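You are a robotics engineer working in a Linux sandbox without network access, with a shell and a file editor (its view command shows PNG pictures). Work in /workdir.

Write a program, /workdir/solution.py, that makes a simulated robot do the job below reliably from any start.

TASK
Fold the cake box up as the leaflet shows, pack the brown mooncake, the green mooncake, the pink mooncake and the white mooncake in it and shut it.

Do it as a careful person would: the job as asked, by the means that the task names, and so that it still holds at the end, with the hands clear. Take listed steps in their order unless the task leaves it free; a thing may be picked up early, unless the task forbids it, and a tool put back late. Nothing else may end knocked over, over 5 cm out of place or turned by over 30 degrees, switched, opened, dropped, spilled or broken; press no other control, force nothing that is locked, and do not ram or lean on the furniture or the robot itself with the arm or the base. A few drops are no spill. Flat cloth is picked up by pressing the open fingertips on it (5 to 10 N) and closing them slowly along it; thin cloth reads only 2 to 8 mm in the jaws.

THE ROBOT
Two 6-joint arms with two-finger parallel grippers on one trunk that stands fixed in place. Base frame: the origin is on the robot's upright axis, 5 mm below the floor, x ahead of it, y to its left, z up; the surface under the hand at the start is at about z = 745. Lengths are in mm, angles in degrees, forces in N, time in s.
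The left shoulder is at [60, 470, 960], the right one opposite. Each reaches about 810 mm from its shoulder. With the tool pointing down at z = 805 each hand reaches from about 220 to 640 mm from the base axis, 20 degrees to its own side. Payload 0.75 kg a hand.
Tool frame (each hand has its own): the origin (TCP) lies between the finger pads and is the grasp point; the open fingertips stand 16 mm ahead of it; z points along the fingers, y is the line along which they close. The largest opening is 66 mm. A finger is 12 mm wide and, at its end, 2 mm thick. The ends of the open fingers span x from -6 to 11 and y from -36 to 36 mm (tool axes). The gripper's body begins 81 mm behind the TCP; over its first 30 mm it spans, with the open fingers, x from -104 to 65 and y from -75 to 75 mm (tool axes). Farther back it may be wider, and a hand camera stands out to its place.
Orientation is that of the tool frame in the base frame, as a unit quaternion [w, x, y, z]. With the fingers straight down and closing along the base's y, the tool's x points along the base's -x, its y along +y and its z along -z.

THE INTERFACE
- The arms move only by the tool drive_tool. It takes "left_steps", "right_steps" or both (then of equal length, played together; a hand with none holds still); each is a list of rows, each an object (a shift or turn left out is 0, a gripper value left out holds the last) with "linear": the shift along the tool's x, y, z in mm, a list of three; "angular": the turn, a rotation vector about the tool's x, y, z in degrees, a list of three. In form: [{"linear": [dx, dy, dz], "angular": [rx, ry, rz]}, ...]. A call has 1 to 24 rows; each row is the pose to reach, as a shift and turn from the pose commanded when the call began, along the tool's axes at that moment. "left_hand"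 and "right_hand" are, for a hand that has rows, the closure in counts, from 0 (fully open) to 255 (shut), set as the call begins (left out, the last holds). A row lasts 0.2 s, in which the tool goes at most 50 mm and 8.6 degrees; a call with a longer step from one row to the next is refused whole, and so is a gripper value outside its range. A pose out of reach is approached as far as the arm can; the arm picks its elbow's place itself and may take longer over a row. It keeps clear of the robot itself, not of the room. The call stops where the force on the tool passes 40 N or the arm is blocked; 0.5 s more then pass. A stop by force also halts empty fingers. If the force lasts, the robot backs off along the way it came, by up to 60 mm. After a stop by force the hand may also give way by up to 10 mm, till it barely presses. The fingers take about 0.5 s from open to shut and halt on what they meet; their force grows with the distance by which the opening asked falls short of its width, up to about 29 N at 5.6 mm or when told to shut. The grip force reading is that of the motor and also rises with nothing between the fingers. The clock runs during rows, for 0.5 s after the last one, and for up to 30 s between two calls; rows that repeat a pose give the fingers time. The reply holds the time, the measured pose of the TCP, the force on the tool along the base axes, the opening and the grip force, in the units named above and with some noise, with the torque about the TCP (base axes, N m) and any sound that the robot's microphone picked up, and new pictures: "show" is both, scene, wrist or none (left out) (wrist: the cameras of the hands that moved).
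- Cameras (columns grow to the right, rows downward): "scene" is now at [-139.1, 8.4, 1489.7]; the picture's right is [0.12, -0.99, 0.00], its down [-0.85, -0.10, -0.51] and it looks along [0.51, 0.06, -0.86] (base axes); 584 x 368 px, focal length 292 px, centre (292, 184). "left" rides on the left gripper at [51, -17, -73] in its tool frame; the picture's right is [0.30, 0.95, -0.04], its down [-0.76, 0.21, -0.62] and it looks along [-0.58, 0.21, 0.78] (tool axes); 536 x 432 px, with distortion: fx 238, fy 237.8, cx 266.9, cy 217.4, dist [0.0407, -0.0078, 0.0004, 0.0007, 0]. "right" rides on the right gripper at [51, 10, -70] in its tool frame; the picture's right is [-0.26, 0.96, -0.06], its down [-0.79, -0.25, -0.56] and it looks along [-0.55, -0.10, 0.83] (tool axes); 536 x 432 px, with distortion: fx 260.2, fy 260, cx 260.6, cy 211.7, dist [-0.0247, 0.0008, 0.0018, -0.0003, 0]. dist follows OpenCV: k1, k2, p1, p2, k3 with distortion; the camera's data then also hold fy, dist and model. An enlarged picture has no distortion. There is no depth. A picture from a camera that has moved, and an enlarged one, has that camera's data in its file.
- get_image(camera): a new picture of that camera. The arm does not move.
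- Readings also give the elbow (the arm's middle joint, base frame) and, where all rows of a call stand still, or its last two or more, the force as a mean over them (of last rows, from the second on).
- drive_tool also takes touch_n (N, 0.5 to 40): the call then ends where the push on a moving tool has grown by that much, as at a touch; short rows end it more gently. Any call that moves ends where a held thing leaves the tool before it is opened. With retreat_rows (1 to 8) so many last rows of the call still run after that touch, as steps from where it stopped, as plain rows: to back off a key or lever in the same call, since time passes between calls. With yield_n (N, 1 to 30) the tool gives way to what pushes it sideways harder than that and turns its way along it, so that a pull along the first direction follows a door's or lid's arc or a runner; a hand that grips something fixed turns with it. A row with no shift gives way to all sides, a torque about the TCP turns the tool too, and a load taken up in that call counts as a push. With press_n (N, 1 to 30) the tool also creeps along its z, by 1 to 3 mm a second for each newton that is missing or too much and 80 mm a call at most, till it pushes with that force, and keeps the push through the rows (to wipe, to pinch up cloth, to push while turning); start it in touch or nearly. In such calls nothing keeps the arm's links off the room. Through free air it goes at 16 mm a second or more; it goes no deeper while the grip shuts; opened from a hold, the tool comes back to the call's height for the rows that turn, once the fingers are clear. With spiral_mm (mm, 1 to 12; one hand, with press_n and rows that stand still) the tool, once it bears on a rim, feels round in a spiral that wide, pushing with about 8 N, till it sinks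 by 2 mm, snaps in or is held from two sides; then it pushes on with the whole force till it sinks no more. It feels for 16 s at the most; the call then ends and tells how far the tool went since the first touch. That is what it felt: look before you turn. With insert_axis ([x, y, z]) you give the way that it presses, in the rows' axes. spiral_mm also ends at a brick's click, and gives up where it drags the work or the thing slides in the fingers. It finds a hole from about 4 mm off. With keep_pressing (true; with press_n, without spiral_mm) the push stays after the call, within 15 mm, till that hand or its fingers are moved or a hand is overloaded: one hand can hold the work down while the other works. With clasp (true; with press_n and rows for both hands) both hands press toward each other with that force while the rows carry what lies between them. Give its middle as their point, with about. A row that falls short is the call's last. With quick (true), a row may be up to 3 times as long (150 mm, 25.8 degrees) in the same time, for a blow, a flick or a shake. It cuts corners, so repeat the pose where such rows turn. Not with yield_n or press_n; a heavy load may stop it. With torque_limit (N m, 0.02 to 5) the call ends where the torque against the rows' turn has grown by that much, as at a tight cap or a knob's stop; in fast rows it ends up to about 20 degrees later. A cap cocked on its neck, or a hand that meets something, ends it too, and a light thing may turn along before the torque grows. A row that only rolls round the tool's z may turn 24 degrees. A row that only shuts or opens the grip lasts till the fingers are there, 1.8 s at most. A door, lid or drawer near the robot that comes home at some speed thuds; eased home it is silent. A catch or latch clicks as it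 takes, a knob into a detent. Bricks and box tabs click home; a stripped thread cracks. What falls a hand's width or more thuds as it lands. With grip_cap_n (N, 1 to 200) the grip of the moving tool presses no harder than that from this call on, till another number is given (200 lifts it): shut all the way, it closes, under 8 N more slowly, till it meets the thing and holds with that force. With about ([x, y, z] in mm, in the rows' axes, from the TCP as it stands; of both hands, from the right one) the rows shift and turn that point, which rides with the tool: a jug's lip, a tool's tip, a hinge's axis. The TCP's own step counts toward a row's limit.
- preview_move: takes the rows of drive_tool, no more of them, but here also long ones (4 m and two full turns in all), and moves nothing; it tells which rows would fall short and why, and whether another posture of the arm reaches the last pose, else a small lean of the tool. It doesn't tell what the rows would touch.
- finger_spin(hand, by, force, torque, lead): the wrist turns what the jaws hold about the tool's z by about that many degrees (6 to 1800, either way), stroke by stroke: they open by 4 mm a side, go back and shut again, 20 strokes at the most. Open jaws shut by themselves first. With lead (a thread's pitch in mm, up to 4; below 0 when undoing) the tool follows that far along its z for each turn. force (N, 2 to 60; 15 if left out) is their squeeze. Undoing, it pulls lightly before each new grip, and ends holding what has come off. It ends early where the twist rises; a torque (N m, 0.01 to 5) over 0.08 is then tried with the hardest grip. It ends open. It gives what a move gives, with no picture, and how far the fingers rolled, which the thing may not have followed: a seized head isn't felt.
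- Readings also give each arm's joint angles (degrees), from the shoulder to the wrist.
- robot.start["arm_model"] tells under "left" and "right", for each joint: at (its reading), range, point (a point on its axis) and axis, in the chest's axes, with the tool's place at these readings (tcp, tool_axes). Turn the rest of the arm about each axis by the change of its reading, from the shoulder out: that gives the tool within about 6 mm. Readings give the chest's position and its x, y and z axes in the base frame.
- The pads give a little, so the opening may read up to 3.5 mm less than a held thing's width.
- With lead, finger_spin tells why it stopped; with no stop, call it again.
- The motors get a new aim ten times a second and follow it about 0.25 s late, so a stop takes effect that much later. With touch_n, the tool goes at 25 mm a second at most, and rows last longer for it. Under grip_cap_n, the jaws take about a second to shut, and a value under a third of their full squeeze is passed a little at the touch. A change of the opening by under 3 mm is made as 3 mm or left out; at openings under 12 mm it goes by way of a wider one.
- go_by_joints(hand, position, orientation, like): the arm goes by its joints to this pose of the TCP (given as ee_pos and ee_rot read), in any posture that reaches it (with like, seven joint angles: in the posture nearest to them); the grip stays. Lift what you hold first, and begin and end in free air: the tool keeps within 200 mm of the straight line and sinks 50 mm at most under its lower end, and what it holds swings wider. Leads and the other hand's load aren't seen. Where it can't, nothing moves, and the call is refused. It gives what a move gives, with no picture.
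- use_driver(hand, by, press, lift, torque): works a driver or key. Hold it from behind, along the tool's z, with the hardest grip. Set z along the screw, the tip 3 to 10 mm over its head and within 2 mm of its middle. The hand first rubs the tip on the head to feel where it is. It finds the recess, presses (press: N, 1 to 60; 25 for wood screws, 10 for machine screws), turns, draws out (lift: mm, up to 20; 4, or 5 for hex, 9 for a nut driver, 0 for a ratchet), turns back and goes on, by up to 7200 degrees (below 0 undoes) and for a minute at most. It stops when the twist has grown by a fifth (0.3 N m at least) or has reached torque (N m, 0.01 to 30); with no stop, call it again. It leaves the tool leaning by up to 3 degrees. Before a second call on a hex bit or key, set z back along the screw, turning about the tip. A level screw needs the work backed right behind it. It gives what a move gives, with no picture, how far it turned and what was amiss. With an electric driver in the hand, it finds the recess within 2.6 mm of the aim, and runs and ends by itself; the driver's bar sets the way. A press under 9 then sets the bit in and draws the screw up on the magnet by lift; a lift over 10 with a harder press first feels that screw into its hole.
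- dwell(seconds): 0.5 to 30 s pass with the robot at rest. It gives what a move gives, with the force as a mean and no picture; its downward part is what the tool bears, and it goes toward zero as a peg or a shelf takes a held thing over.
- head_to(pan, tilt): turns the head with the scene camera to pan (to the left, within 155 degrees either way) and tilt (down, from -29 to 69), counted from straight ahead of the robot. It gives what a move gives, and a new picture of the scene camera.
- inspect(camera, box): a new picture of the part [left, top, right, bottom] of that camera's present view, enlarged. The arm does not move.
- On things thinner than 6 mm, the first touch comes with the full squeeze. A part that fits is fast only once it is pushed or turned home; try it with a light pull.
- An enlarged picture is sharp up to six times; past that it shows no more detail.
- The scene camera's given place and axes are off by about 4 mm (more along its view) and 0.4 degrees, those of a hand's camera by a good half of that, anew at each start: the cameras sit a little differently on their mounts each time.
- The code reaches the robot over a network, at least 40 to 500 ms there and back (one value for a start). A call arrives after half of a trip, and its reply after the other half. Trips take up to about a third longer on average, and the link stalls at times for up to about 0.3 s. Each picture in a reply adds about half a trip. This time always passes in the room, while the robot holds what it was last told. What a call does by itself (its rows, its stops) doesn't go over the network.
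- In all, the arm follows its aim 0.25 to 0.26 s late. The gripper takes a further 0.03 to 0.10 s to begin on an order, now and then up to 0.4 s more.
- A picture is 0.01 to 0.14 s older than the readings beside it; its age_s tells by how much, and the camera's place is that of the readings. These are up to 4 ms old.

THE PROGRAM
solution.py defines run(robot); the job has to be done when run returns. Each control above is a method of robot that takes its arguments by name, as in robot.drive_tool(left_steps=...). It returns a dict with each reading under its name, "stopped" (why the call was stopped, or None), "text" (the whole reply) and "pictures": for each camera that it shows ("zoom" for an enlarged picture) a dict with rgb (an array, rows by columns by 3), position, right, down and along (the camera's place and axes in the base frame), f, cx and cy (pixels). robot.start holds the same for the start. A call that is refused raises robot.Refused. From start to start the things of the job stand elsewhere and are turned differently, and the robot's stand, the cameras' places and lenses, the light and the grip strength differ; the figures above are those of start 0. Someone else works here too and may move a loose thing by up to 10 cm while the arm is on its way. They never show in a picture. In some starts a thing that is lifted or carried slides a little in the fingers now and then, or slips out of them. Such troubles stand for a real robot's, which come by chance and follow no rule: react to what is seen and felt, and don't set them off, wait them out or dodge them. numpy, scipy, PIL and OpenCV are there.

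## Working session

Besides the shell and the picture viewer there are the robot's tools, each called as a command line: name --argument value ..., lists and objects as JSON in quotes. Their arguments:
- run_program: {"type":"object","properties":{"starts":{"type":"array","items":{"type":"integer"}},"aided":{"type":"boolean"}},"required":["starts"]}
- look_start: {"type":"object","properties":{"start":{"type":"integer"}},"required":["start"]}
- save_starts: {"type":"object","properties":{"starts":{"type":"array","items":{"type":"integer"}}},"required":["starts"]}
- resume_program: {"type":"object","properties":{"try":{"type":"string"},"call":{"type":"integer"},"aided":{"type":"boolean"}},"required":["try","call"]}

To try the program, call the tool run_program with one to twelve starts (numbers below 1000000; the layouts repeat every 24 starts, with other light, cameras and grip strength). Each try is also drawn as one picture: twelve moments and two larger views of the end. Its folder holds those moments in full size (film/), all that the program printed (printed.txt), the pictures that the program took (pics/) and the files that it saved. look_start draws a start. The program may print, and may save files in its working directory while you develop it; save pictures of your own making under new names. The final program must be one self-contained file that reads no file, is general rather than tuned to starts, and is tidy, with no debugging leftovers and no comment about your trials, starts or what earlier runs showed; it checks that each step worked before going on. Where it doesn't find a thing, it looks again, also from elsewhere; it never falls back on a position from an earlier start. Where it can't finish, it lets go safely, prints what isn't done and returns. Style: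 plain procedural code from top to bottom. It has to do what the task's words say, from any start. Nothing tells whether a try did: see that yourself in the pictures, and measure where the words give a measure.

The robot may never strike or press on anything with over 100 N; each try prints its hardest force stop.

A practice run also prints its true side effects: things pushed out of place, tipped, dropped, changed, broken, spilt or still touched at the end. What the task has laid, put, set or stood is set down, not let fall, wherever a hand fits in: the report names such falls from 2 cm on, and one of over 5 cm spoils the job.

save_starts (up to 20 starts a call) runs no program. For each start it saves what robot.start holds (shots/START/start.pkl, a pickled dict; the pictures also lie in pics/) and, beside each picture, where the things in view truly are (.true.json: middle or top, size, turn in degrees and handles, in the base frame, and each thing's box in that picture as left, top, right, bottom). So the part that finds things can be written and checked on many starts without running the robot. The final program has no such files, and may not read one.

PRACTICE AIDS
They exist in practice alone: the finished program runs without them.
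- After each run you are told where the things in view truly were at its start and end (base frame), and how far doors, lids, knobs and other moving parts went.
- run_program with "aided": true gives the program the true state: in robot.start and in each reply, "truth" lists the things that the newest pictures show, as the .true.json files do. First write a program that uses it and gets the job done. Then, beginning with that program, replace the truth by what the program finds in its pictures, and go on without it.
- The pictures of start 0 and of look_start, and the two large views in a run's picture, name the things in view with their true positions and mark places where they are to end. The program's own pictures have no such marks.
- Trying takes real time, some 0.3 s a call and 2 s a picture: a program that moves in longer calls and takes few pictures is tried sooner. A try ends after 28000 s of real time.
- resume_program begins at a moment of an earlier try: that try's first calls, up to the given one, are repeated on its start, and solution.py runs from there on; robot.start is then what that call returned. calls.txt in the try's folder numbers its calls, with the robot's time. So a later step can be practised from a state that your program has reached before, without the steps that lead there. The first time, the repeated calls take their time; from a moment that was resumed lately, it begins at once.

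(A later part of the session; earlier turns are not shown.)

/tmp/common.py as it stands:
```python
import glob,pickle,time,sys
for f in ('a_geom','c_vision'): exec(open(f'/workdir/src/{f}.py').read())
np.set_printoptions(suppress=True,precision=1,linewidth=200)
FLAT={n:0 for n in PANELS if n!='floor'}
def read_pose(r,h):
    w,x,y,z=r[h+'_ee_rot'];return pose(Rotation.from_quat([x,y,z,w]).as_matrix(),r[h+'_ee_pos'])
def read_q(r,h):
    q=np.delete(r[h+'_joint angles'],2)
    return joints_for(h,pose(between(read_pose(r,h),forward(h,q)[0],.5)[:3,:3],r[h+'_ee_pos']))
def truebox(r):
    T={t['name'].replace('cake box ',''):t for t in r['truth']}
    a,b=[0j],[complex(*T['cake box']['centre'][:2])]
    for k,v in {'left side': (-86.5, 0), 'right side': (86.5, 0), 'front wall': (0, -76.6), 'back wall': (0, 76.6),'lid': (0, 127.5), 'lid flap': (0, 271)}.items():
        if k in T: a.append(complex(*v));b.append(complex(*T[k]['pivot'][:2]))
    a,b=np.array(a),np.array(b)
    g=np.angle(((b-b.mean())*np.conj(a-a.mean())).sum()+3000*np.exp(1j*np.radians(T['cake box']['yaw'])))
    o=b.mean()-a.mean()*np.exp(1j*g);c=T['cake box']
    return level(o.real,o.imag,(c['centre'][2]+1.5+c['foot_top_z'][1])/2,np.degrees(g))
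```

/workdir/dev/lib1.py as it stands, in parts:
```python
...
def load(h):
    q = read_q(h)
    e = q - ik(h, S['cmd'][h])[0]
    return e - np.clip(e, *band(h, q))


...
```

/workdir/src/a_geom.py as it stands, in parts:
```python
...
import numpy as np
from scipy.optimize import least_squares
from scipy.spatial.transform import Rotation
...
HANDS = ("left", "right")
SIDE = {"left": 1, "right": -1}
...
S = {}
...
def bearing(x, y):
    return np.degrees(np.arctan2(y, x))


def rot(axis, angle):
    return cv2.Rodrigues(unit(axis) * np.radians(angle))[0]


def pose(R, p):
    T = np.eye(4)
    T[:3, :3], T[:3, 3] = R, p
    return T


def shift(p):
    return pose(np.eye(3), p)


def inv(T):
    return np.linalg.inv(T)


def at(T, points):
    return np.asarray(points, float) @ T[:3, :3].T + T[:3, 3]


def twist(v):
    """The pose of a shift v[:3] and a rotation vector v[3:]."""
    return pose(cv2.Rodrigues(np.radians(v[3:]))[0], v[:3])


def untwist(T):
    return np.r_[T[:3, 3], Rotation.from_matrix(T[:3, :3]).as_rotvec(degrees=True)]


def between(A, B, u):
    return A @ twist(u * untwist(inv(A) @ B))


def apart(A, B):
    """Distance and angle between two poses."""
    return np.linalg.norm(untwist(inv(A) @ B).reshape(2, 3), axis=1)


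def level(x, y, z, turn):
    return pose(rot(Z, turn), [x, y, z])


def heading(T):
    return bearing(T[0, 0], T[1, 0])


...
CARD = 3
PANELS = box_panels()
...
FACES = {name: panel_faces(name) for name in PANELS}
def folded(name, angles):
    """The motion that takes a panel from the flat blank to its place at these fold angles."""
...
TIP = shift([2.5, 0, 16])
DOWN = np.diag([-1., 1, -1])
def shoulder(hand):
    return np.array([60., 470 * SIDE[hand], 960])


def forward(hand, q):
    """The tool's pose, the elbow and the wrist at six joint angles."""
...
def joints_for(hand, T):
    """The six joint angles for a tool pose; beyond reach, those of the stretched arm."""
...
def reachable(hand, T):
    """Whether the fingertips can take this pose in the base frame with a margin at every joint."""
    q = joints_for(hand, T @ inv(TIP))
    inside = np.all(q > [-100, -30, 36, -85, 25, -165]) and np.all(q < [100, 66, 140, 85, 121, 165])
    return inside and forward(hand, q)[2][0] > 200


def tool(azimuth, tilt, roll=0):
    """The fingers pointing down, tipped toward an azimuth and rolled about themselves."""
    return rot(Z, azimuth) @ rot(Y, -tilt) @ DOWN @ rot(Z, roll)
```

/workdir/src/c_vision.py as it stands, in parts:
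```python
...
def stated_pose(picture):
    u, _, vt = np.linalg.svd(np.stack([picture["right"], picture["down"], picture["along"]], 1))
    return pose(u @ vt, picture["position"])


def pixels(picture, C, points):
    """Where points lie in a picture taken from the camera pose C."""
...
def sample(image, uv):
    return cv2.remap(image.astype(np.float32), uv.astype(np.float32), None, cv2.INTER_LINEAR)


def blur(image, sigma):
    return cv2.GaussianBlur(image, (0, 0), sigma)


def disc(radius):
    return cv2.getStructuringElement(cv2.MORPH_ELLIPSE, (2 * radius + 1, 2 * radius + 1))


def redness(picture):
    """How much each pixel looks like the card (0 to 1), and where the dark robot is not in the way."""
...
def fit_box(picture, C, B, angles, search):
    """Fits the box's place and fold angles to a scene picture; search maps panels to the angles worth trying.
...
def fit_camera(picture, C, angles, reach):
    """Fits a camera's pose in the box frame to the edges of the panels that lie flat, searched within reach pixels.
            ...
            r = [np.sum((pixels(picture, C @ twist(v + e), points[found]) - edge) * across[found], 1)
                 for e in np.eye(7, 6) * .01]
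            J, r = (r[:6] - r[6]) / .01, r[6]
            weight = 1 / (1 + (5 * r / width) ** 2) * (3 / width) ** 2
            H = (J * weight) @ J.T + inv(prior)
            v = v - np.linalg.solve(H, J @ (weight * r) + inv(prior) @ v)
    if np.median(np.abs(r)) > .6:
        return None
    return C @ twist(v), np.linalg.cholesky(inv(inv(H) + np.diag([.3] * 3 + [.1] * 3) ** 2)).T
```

View /tmp/a.png

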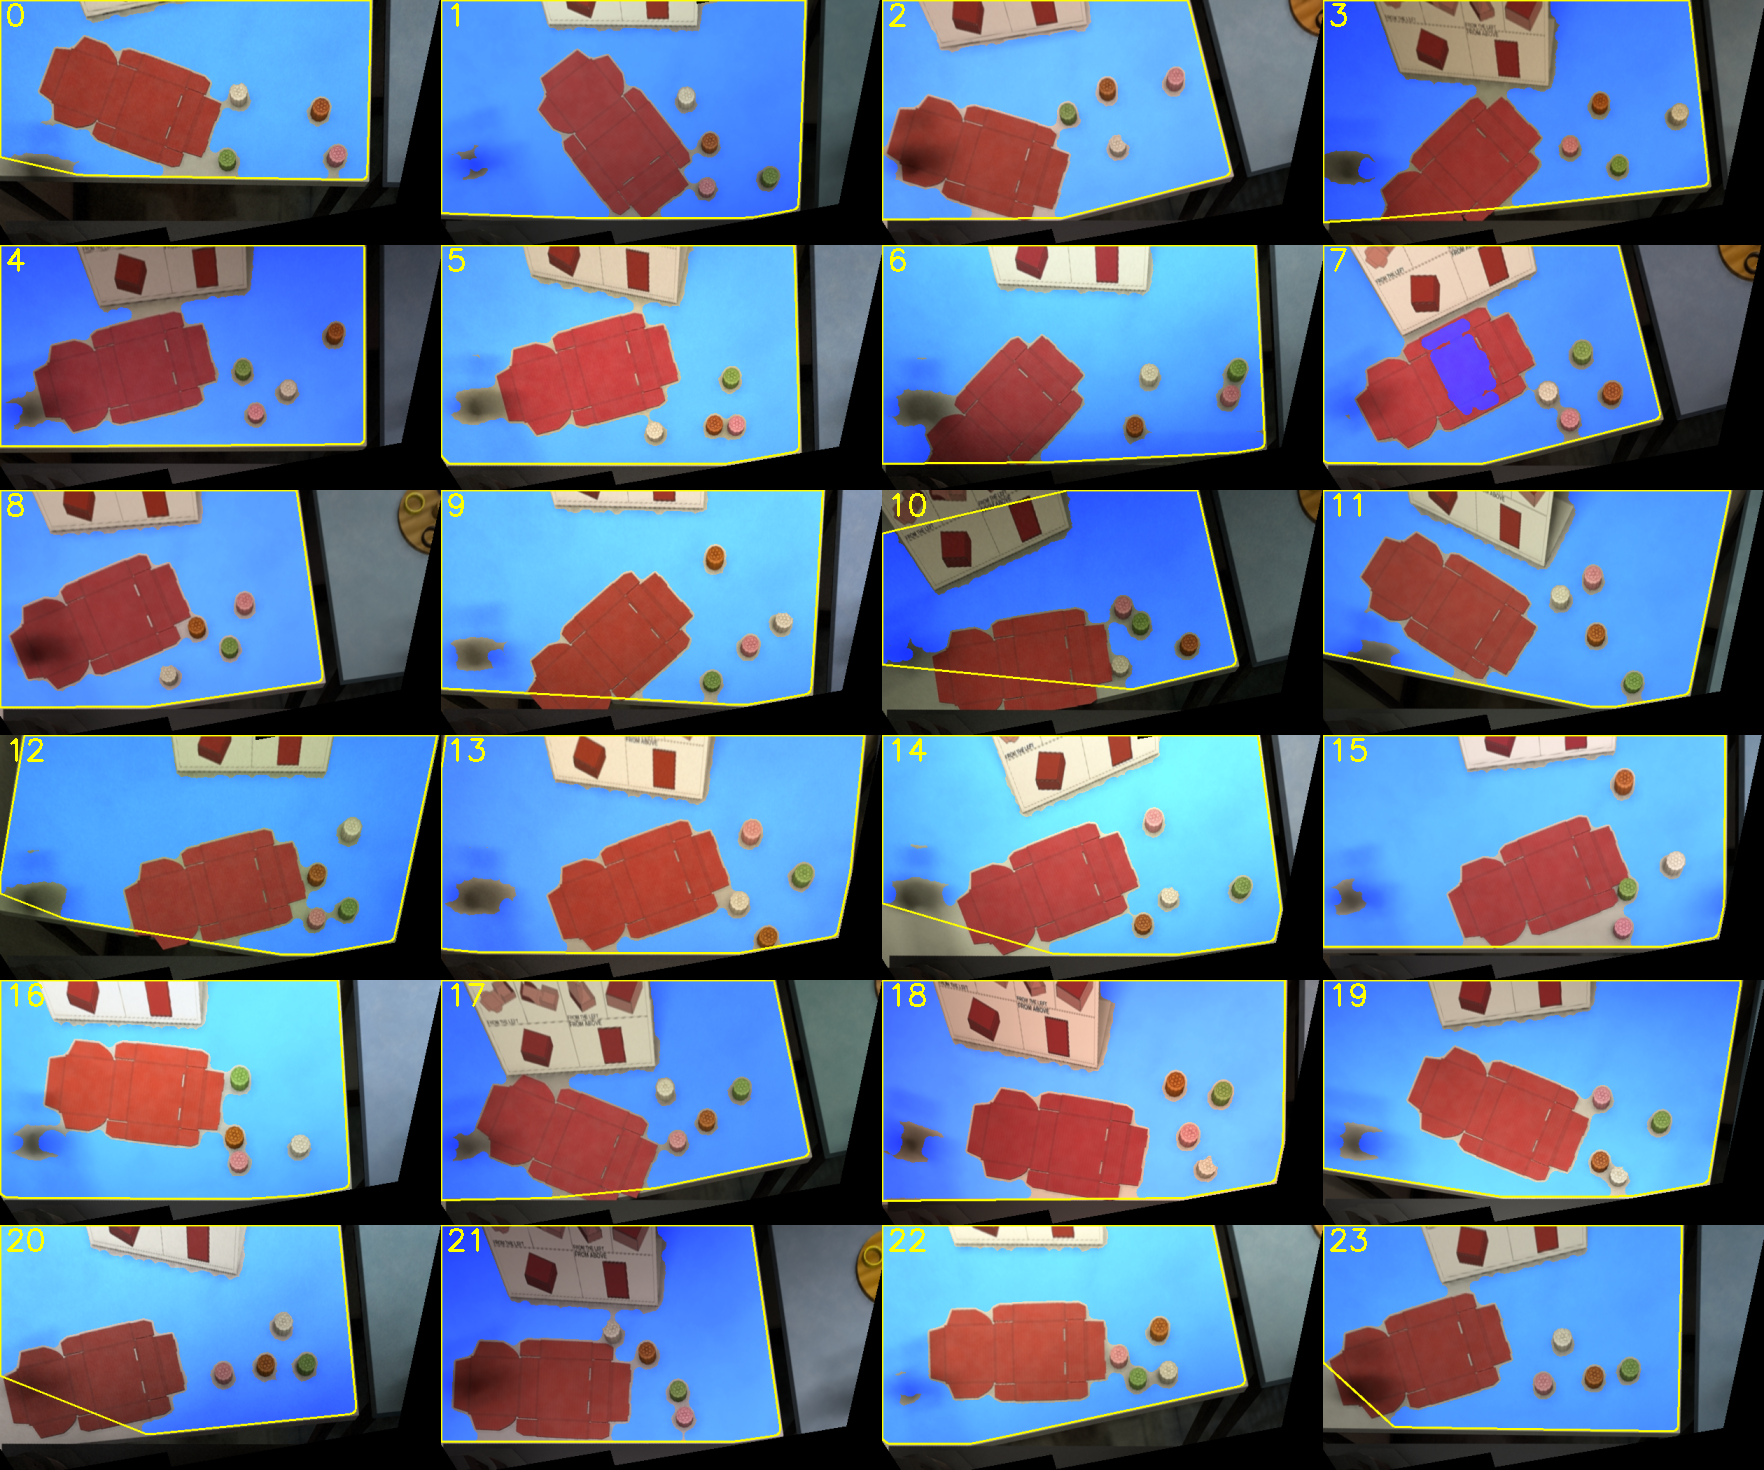

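```bash
cd /workdir && cat > src/b_motion.py <<'EOF'

# ---------------------------------------------------------------- moving

# Stiffness of the joints, in N m a radian.
STIFFNESS = np.array([65, 255, 240, 78, 37, 10.4])


def read_pose(hand):
    w, x, y, z = S["reply"][hand + "_ee_rot"]
    return pose(Rotation.from_quat([x, y, z, w]).as_matrix(), S["reply"][hand + "_ee_pos"])


def read_joints(hand):
    """The joint angles, finer than they are reported."""
    T = read_pose(hand)
    T[:3, :3] = between(T, forward(hand, np.delete(S["reply"][hand + "_joint angles"], 2))[0], .5)[:3, :3]
    return joints_for(hand, T)


def opening(hand):
    return S["reply"][hand + "_finger_gap"]


def stand(hand, errors):
    """How the arm as a whole sits off its nominal place."""
    return shift(shoulder(hand)) @ twist(errors[6:12]) @ shift(-shoulder(hand))


def true_pose(hand, q, errors):
    """The tool's pose at these joint readings, given the errors of the joints, the stand and the camera."""
    return stand(hand, errors) @ forward(hand, q + errors[:6])[0]


def readings_for(hand, T):
    """The joint readings at which the fingertips truly take a pose in the box frame."""
    errors = S["errors"][hand]
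    return joints_for(hand, inv(stand(hand, errors)) @ S["box"] @ T @ inv(TIP)) - errors[:6]


def here(hand):
    return inv(S["box"]) @ true_pose(hand, read_joints(hand), S["errors"][hand]) @ TIP


def slack(hand, q):
    """The least and the most by which each joint rests off its command, from weight and friction."""
    T, elbow, wrist = forward(hand, q)
    e, f, t = np.diff([shoulder(hand), elbow, wrist, T[:3, 3]], axis=0) @ rot(Z, -SIDE[hand] * q[0])[:, 0]
    return (np.array([-.31, -.05 + .0013 * e + .0007 * f, .08, -.1, -.05 + .0015 * t, -.28]),
            np.array([.31, .2 + .005 * e + .0026 * f + .001 * t, .62 + .0013 * f, .1, .18 + .0015 * t, .22]))


def give(hand, q, force):
    """How far the joints give when the fingertips push with this force."""
    p = np.array([at(forward(hand, q + e)[0], TIP[:3, 3]) for e in np.eye(7, 6) * .01])
    return np.degrees((p[:6] - p[6]) / np.radians(.01) / 1000 @ force / STIFFNESS)


def subdivide(ways, mm, deg):
    """Splits the hands' equally long lists of poses into steps of at most mm and deg, without the first pose."""
    steps = {hand: [] for hand in ways}
    for legs in zip(*(zip(way, way[1:]) for way in ways.values())):
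        count = int(max(np.max(apart(A, B) / (mm, deg)) for A, B in legs)) + 1
        for hand, (A, B) in zip(ways, legs):
            steps[hand] += [between(A, B, (k + 1) / count) for k in range(count)]
    return steps


def padded(ways):
    count = max(len(way) for way in ways.values())
    return {hand: way + way[-1:] * (count - len(way)) for hand, way in ways.items()}


def drive(commands, gaps, rest, **options):
    """Plays tool poses in the base frame and rest rows after them; returns why it was stopped, or None."""
    rows = subdivide(padded({hand: [S["command"][hand]] + way for hand, way in commands.items()}), 48, 8.4)
    rows = {hand: way + way[-1:] * rest for hand, way in rows.items()}
    for hand, gap in gaps.items():
        options[hand + "_hand"] = round(255 * (1 - float(np.clip(gap / 66, 0, 1))))
    for first in range(0, max(map(len, rows.values())), 24):
        for hand, way in rows.items():
            steps = [untwist(inv(S["command"][hand]) @ T).tolist() for T in way[first:first + 24]]
            options[hand + "_steps"] = [{"linear": v[:3], "angular": v[3:]} for v in steps]
        reply = S["reply"] = S["robot"].drive_tool(**options)
        S["command"].update({hand: way[first:first + 24][-1] for hand, way in rows.items()})
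        S["clicks"] += reply["text"].count("click")
        if reply["stopped"] or "out of reach" in reply["text"]:
            return reply["stopped"] or "a pose was out of reach"
    return None


def commands_for(hand, way, force):
    """The commands that make the soft arm follow a way in the box frame and come to push with this force."""
    before = S["push"][hand]
    ramp = int(np.linalg.norm(force - before) / 4.01) + 1
    last = read_joints(hand)
    low, high = slack(hand, last)
    lag = np.clip((high - last + joints_for(hand, S["command"][hand])) / (high - low), 0, 1)
    commands = []
    for k, T in enumerate(way + way[-1:] * (ramp - len(way))):
        q = readings_for(hand, T)
        lag, last = np.clip(lag + (q - last) / .15, 0, 1), q
        low, high = slack(hand, q)
        lead = give(hand, q, S["box"][:3, :3] @ (before + (force - before) * min(1, (k + 1) / ramp)))
        commands.append(forward(hand, q + lead - high + np.clip(lag + lead / .3, 0, 1) * (high - low))[0])
    S["aim"][hand], S["push"][hand] = S["box"] @ way[-1], force
    return commands


def move_both(ways, gaps=None, forces=None, mm=30, deg=6, rest=0, loaded=False, **options):
    """Moves the hands through lists of poses in the box frame, by at most mm and deg a row.

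    A stop raises RuntimeError. The exception is card that slides out of the jaws, as it is meant to in folding:
    then both hands take up their aims and forces again.
    """
    steps = subdivide(padded({hand: [here(hand)] + way for hand, way in ways.items()}), mm, deg) if ways else {}
    commands = {hand: [S["command"][hand]] for hand in gaps or {}}
    for hand, way in steps.items():
        commands[hand] = commands_for(hand, way, (forces or {}).get(hand, 0 * Z))
    for _ in range(4):
        stop = drive(commands, gaps or {}, rest, **options)
        if stop is None:
            return
        forces, S["push"] = S["push"], {hand: 0 * Z for hand in HANDS}
        for hand in HANDS:
            q = read_joints(hand)
            S["command"][hand] = forward(hand, q - np.mean(slack(hand, q), 0))[0]
            S["adrift"].add(hand)
        if loaded or "left the tool" not in stop:
            break
        steps = subdivide({hand: [here(hand), inv(S["box"]) @ S["aim"][hand]] for hand in HANDS}, min(mm, 10), deg)
        commands = {hand: commands_for(hand, steps[hand], forces[hand]) for hand in HANDS}
    raise RuntimeError(stop)


def move(hand, *way, gap=None, press=0, **options):
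    """Moves one hand through poses in the box frame, pressing down with so many newtons."""
    move_both({hand: list(way)} if way else {}, None if gap is None else {hand: gap}, {hand: -press * Z}, **options)


def swing(hand, T, **options):
    """Goes to a pose through free air, with every joint turning evenly."""
    errors = S["errors"][hand]
    way = np.linspace(read_joints(hand), readings_for(hand, T), 7)[1:]
    move(hand, *(inv(S["box"]) @ true_pose(hand, q, errors) @ TIP for q in way), mm=45, deg=8, **options)


def jump(hand, T):
    """Sends the tool to a pose in the base frame outright, so that its command is known exactly."""
    x, y, z, w = Rotation.from_matrix(T[:3, :3]).as_quat().tolist()
    S["reply"] = S["robot"].go_by_joints(hand=hand, position=T[:3, 3].tolist(), orientation=[w, x, y, z],
                                         like=np.insert(joints_for(hand, T), 2, 0).tolist())
    S["command"][hand], S["aim"][hand], S["push"][hand] = T, S["box"] @ here(hand), 0 * Z
    S["adrift"].discard(hand)


def rise(hand, height=90, **options):
    """Lifts the fingertips clear of the box. After a stop, this is where the hand's command is set anew."""
    T = here(hand)
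    if T[2, 3] < height - 5:
        move(hand, shift((height - T[2, 3]) * Z) @ T, **options)
    if hand in S["adrift"]:
        jump(hand, shift(10 * Z) @ read_pose(hand))


def aside(hand):
    return pose(DOWN, [300, 560 * SIDE[hand], 980])


def park(hand):
    rise(hand, 120)
    T = inv(S["box"]) @ aside(hand) @ TIP
    if apart(here(hand), T)[0] > 40:
        swing(hand, T)


def wait(seconds):
    S["reply"] = S["robot"].dwell(seconds=seconds)
    S["clicks"] += S["reply"]["text"].count("click")


def let_go(hand):
    """Eases the jaws open and draws the hand back from whatever it touches."""
    T = here(hand)
    if T[2, 3] < 100:
        move(hand, T @ shift(-6 * Z), gap=opening(hand) + 6)
        move(hand, T @ shift(-45 * Z), gap=opening(hand) + 20, mm=10)
    rise(hand)


def attempt(hands, skill, *arguments):
    """Runs a skill; if the robot is stopped in it, these hands let go, so that it can be tried again."""
    try:
        skill(*arguments)
    except RuntimeError:
        for hand in hands:
            let_go(hand)


def facing(hand, p):
    """The direction from the hand's shoulder to a point, as an azimuth in the box frame."""
    return bearing(*(np.asarray(p) - at(inv(S["box"]), shoulder(hand)))[:2])


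def astride(hand, p, direction):
    """The fingers pointing down at a point and closing along a direction, with the lesser roll of the wrist."""
    choices = [tool(bearing(*direction[:2]) + turn, 0) for turn in (-90, 90)]
    return min(choices, key=lambda R: abs(readings_for(hand, pose(R, p))[5]))


def leaned(hand, T):
    """The pose with the hand leaning toward its shoulder, as far as the arm needs to reach it."""
    axis = rot(Z, facing(hand, T[:3, 3])) @ -Y
    for angle in np.arange(0, 60, .5):
        U = pose(rot(axis, angle) @ T[:3, :3], T[:3, 3])
        if readings_for(hand, U)[2] > 46:
            break
    return U

EOF
cat > src/d_look.py <<'EOF'

def zoom(points):
    """An enlarged scene picture that holds these points of the base frame."""
    uv = pixels(S["scene"], stated_pose(S["scene"]), points)
    size = np.array(S["scene"]["rgb"].shape[1::-1])
    half = size * np.clip(np.max(np.ptp(uv, axis=0) / size), 1 / 6, 1) / 2
    middle = np.clip((uv.min(0) + uv.max(0)) / 2, half, size - half)
    box = np.r_[middle - half, middle + half].round().astype(int).tolist()
    return S["robot"].inspect(camera="scene", box=box)["pictures"]["zoom"]


def camera(name, q, errors):
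    """The true pose of the scene camera, or of a hand's camera at the joint readings q."""
    if name == "scene":
        return S["mount"][name] @ twist(errors[name])
    return true_pose(name, q, errors[name]) @ S["mount"][name] @ twist(errors[name][12:])


def box_corners(angles):
    return np.vstack([at(folded(name, angles), faces[-1][0]) for name, faces in FACES.items()])


def look(search=None):
    """Measures where the box is and how it is folded; search maps panels to the range their angle may be in."""
    search = {name: np.arange(low, high + 1, 4.) for name, (low, high) in (search or {}).items()}
    for margin in (1.15, 1.6, 1.15):
        picture = zoom(at(S["box"], margin * np.r_[box_corners(S["angles"]), [[90, 0, 60]]]))
        before = S["box"]
        S["box"], S["angles"], S["misfit"] = fit_box(picture, camera("scene", None, S["errors"]), before, S["angles"], search)
        if S["misfit"] < .2 and apart(before, S["box"])[0] < 30:
            break
    return picture


def plane(xs, ys, z):
    return np.stack([*np.meshgrid(xs, ys), np.full((len(ys), len(xs)), z)], -1)


def find_blank():
    """Turns the head till it sees the flat blank, and finds where that lies, roughly."""
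    for pan, tilt in ((10, 52), (25, 52), (-10, 52)):
        S["reply"] = S["robot"].head_to(pan=pan, tilt=tilt)
        picture = S["scene"] = S["reply"]["pictures"]["scene"]
        S["mount"]["scene"] = stated_pose(picture)
        card, clear = redness(picture)
        points = plane(np.arange(-100, 1100, 6), np.arange(-800, 1000, 6), S["box"][2, 3])
        evidence = sample((card - .5) * clear, pixels(picture, stated_pose(picture), points))
        matches = []
        for turn in range(-180, 180, 3):
            shape = np.zeros((111, 111), np.float32)
            for panel in PANELS.values():
                cv2.fillPoly(shape, [np.int32(panel["outline"] @ rot(Z, turn)[:2, :2].T / 6 + 55.5)], 1)
            _, score, _, (i, j) = cv2.minMaxLoc(cv2.filter2D(evidence, -1, shape / shape.sum()))
            matches.append((score, *points[j, i], turn))
        if max(matches)[0] > .25:
            S["box"] = level(*max(matches)[1:])
            return
    raise RuntimeError("the flat blank isn't to be seen")


# ---------------------------------------------------------------- calibration

# Likely errors of an arm (joints, stand, camera) and of the scene camera.
ARM_ERRORS = [1.2, .6, .6, 3, 2, 3] + [5, 2.5, 2, .25, .25, .01] + [2, 2, 3.5, .25, .25, .25]
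SCENE_ERRORS = [4, 4, 7, .4, .4, .4]


def viewpoints(hand, count):
    """Varied poses above the blank, in the base frame, from which the hand's camera sees it."""
    chance = np.random.default_rng(len(S["views"]))
    eye = inv(TIP) @ S["mount"][hand]
    middle, poses = at(S["box"], [0, 60 * SIDE[hand] - 40, 0]), []
    for k in range(20000):
        R = rot([*chance.normal(size=2), 0], chance.uniform(0, 35)) @ tool(-50 * SIDE[hand], 10, chance.uniform(-160, 160))
        sight = R @ eye[:3, 2]
        p = middle + chance.normal(size=3) * (50, 50, 0) - sight * chance.uniform(180, 320 + .03 * k) - R @ eye[:3, 3]
        clear = p[2] > S["box"][2, 3] + 70 and 300 < p[0] < S["box"][0, 3] + 60
        if clear and sight[2] < -.45 and reachable(hand, pose(R, p)):
            poses.append(pose(R, p))
        if len(poses) == count:
            break
    return sorted(poses, key=lambda T: joints_for(hand, T @ inv(TIP))[5])


def calibrate(reach):
    """Shows the flat blank to all three cameras, and fits their errors and the arms' to all views so far."""
    views, places = S["views"], S["places"]
    pictures = [("scene", None, look())]
    for hand in HANDS:
        rise(hand, 100)
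        for T in viewpoints(hand, 10):
            swing(hand, inv(S["box"]) @ T, gap=66, rest=1, show="wrist")
            pictures.append((hand, read_joints(hand), S["reply"]["pictures"][hand]))
        park(hand)
        if not places:
            mounts = [untwist(inv(S["mount"][hand]) @ inv(forward(hand, q)[0]) @ stated_pose(picture))
                      for name, q, picture in pictures if name == hand]
            S["mount"][hand] = S["mount"][hand] @ twist(np.mean(mounts, 0))
    before = S["box"]
    pictures.append(("scene", None, look()))
    if apart(before, S["box"])[0] > 4:
        return False
    for name, q, picture in pictures:
        if name != "scene":
            q = (q + joints_for(name, stated_pose(picture) @ inv(S["mount"][name]))) / 2
        fit = fit_camera(picture, inv(S["box"]) @ camera(name, q, S["errors"]), S["angles"], reach)
        fit = fit and fit_camera(picture, fit[0], S["angles"], 4)
        if fit:
            views.append((name, q, len(places), *fit))
    places.append([*S["box"][:2, 3], heading(S["box"])])
    spread = np.array(2 * ARM_ERRORS + SCENE_ERRORS)

    def unpack(x):
        boxes = [level(u, v, x[42], turn) for u, v, turn in x[43:].reshape(-1, 3)]
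        return {"left": x[:18], "right": x[18:36], "scene": x[36:42]}, boxes

    def misses(x):
        errors, boxes = unpack(x)
        return np.concatenate([x[:42] / spread] + [weights @ untwist(inv(boxes[k] @ C) @ camera(name, q, errors))
                                                   for name, q, k, C, weights in views])

    guess = np.r_[S["errors"]["left"], S["errors"]["right"], S["errors"]["scene"], S["box"][2, 3], np.ravel(places)]
    S["errors"], boxes = unpack(least_squares(misses, guess, loss="soft_l1", x_scale="jac", ftol=1e-5).x)
    S["box"] = boxes[-1]
    return all(sum(view[0] == name for view in views) >= least for name, least in (("left", 6), ("right", 6), ("scene", 1)))


# ---------------------------------------------------------------- seeing the table and the cakes

# The cakes' colours, as the logarithms of red over green and blue over green against the table's.
CAKES = {"brown": (.75, -.6), "green": (-.2, -.55), "pink": (.45, .1), "white": (.03, -.03)}
CAKE_TOP = 23
TABLE_X, TABLE_Y = np.arange(150, 850, 2), np.arange(-560, 700, 2)


def flower(radius, turn):
    """The pattern pressed into a mooncake's top, at a pixel a millimetre."""
    k = (np.arange(-22, 23) + 1j * np.arange(-22, 23)[:, None]) / radius
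    rings = [(0, .76), (0, .14)] + [(.43 * np.exp(1j * np.radians(turn + a)), .2) for a in range(0, 360, 60)]
    lines = -np.exp(-np.min([(abs(k - c) - r) ** 2 for c, r in rings], 0) * radius ** 2 / 2.4).astype(np.float32)
    return lines - blur(lines, 2)


FLOWERS = [flower(radius, turn) for radius in (22.5, 24, 25.5, 27) for turn in range(0, 60, 10)]


def find_flowers(picture, C, xs, ys):
    """The mooncakes' tops in this part of the base frame, as pairs of a score and a point."""
    points = plane(xs, ys, S["box"][2, 3] + CAKE_TOP)
    grey = blur(sample(np.log(picture["rgb"].mean(2) + 20), pixels(picture, C, points)), .6)
    lines = np.tanh((grey - blur(grey, 2)) / .06) + np.float32(.01)
    score = np.pad(np.max([cv2.matchTemplate(lines, f, cv2.TM_CCORR_NORMED) for f in FLOWERS], 0), 22)
    found = []
    while score.max() > .3:
        _, best, _, (i, j) = cv2.minMaxLoc(score)
        found.append((best, points[j, i]))
        cv2.circle(score, (i, j), 40, 0, -1)
    return found


def survey():
    """With the arms aside, finds the box, the bare part of the table and the mooncakes."""
    for hand in HANDS:
        park(hand)
    look()
    C, z = camera("scene", None, S["errors"]), S["box"][2, 3] - CARD
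    points = plane(TABLE_X, TABLE_Y, z)
    top, found = np.zeros(points.shape[:2] + (5,), np.float32), []
    for low, high in ((130, 650), (-440, 200)):
        picture = zoom([(x, y, z) for x in (230, 780) for y in (low, high)])
        uv = pixels(picture, C, points)
        seen = sample(np.ones(picture["rgb"].shape[:2]), uv) > .999
        top[seen] = np.dstack([sample(blur(picture["rgb"].astype(np.float32), .7), uv),
                               sample(np.dstack(redness(picture)), uv)])[seen]
        found += find_flowers(picture, C, np.arange(190, 800), np.arange(low - 60, high + 60))
    tone = blur(np.log(top[..., :3] + 20), 1)
    smooth = np.linalg.norm(np.gradient(tone, axis=(0, 1)), axis=0).max(2) < .022
    count, patches = cv2.connectedComponents(cv2.erode(np.uint8(smooth & (top[..., 3] < .4)), disc(8)))
    beside = (np.linalg.norm(points - S["box"][:3, 3], axis=2) < 330) & (top[..., 4] > .5) & (patches > 0)
    beside &= np.ptp(tone - np.median(tone[beside], 0), axis=2) < .12
    S["bare"] = cv2.dilate(np.uint8(np.bincount(patches[beside], minlength=count)[patches] > 1500), disc(8))
    S["table"] = cv2.convexHull(np.r_[S["table"], np.float32(points[S["bare"] > 0][:, None, :2])])
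    cakes = []
    for _, p in sorted(found, key=lambda item: -item[0]):
        if inside(S["table"], p) > -30 and all(np.linalg.norm(p - other) > 38 for other in cakes):
            cakes.append(p)
    behind = [C[:3, 3] + (p - C[:3, 3]) * (z - C[2, 3]) / (p[2] - C[2, 3]) for p in cakes[:4]]
    tones = [tone[np.linalg.norm(points - p, axis=2) < 15].mean(0) - np.median(tone[beside], 0) for p in behind]
    unlike = [[np.hypot(*(t[::2] - t[1] - colour)) for colour in CAKES.values()] for t in tones]
    S["cakes"] = {list(CAKES)[j]: cakes[i] for i, j in zip(*linear_sum_assignment(np.reshape(unlike, (-1, 4))))}


def inside(outline, p):
    """How far a point lies inside an outline; negative outside."""
    return cv2.pointPolygonTest(outline, (float(p[0]), float(p[1])), True)


def table_edge(x, y, direction):
    """Where one leaves the table on going from a point in a direction."""
    p = np.array([x, y, 0.])
    while inside(S["table"], p) > 0:
        p += 2 * direction
    return p

EOF
python3 - <<'EOF'
import re
p='/workdir/src/a_geom.py';s=open(p).read()
s=s.replace("from scipy.optimize import least_squares","from scipy.optimize import least_squares, linear_sum_assignment")
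open(p,'w').write(s)
p='/workdir/src/c_vision.py';s=open(p).read()
s=s.replace("""    return C @ twist(v), np.linalg.cholesky(inv(inv(H) + np.diag([.3] * 3 + [.1] * 3) ** 2)).T""","""    play = np.diag([.3] * 3 + [.1] * 3) * (picture.get("dist") is not None)
    return C @ twist(v), np.linalg.cholesky(inv(inv(H) + play ** 2)).T""")
open(p,'w').write(s)
EOF
python3 - <<'EOF'
exec(open('/tmp/common.py').read())
for d in (560,578,585,590,595): print(d,joints_for('left',pose(DOWN,[60+d,470,760])))
for st in (11,12,15,16,22):
    L=pickle.load(open(glob.glob(f'/workdir/runs/05[12]_start{st}/log.pkl')[0],'rb'));last={}
    for l in L:
        for t in l['r'].get('truth') or []:
            if 'moon' in t['name']:
                if t['name'] in last and np.linalg.norm(np.subtract(t['centre'],last[t['name']][0]))>5: print(st,t['name'],last[t['name']][1:],'->',l['n'],l['tag'])
                last[t['name']]=(t['centre'],l['n'],l['tag'])
print([(j['range']) for j in L[0]['r']['arm_model']['left']['joints']] if 'joints' in L[0]['r']['arm_model']['left'] else L[0]['r']['arm_model']['left'].keys())
EOF
```

```text
560 [-0.  56.6 56.1 -0.  67.3 -0. ]
578 [-0.  61.5 46.1 -0.  72.4 -0. ]
585 [-0.  63.9 41.4 -0.  74.7 -0. ]
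590 [-0.  65.8 37.5 -0.  76.7 -0. ]
595 [-0.  68.  32.9 -0.  79.  -0. ]
11 white mooncake (21, 'cal') -> 22 cal
11 white mooncake (22, 'cal') -> 23 cal
12 brown mooncake (30, '') -> 31 cake brown
15 pink mooncake (36, '') -> 37 cake pink
15 pink mooncake (37, 'cake pink') -> 38 
16 brown mooncake (23, 'cal') -> 24 cal
22 white mooncake (34, 'cake green') -> 35 
dict_keys(['at', 'range', 'point', 'axis', 'slides', 'tcp', 'tool_axes'])
```

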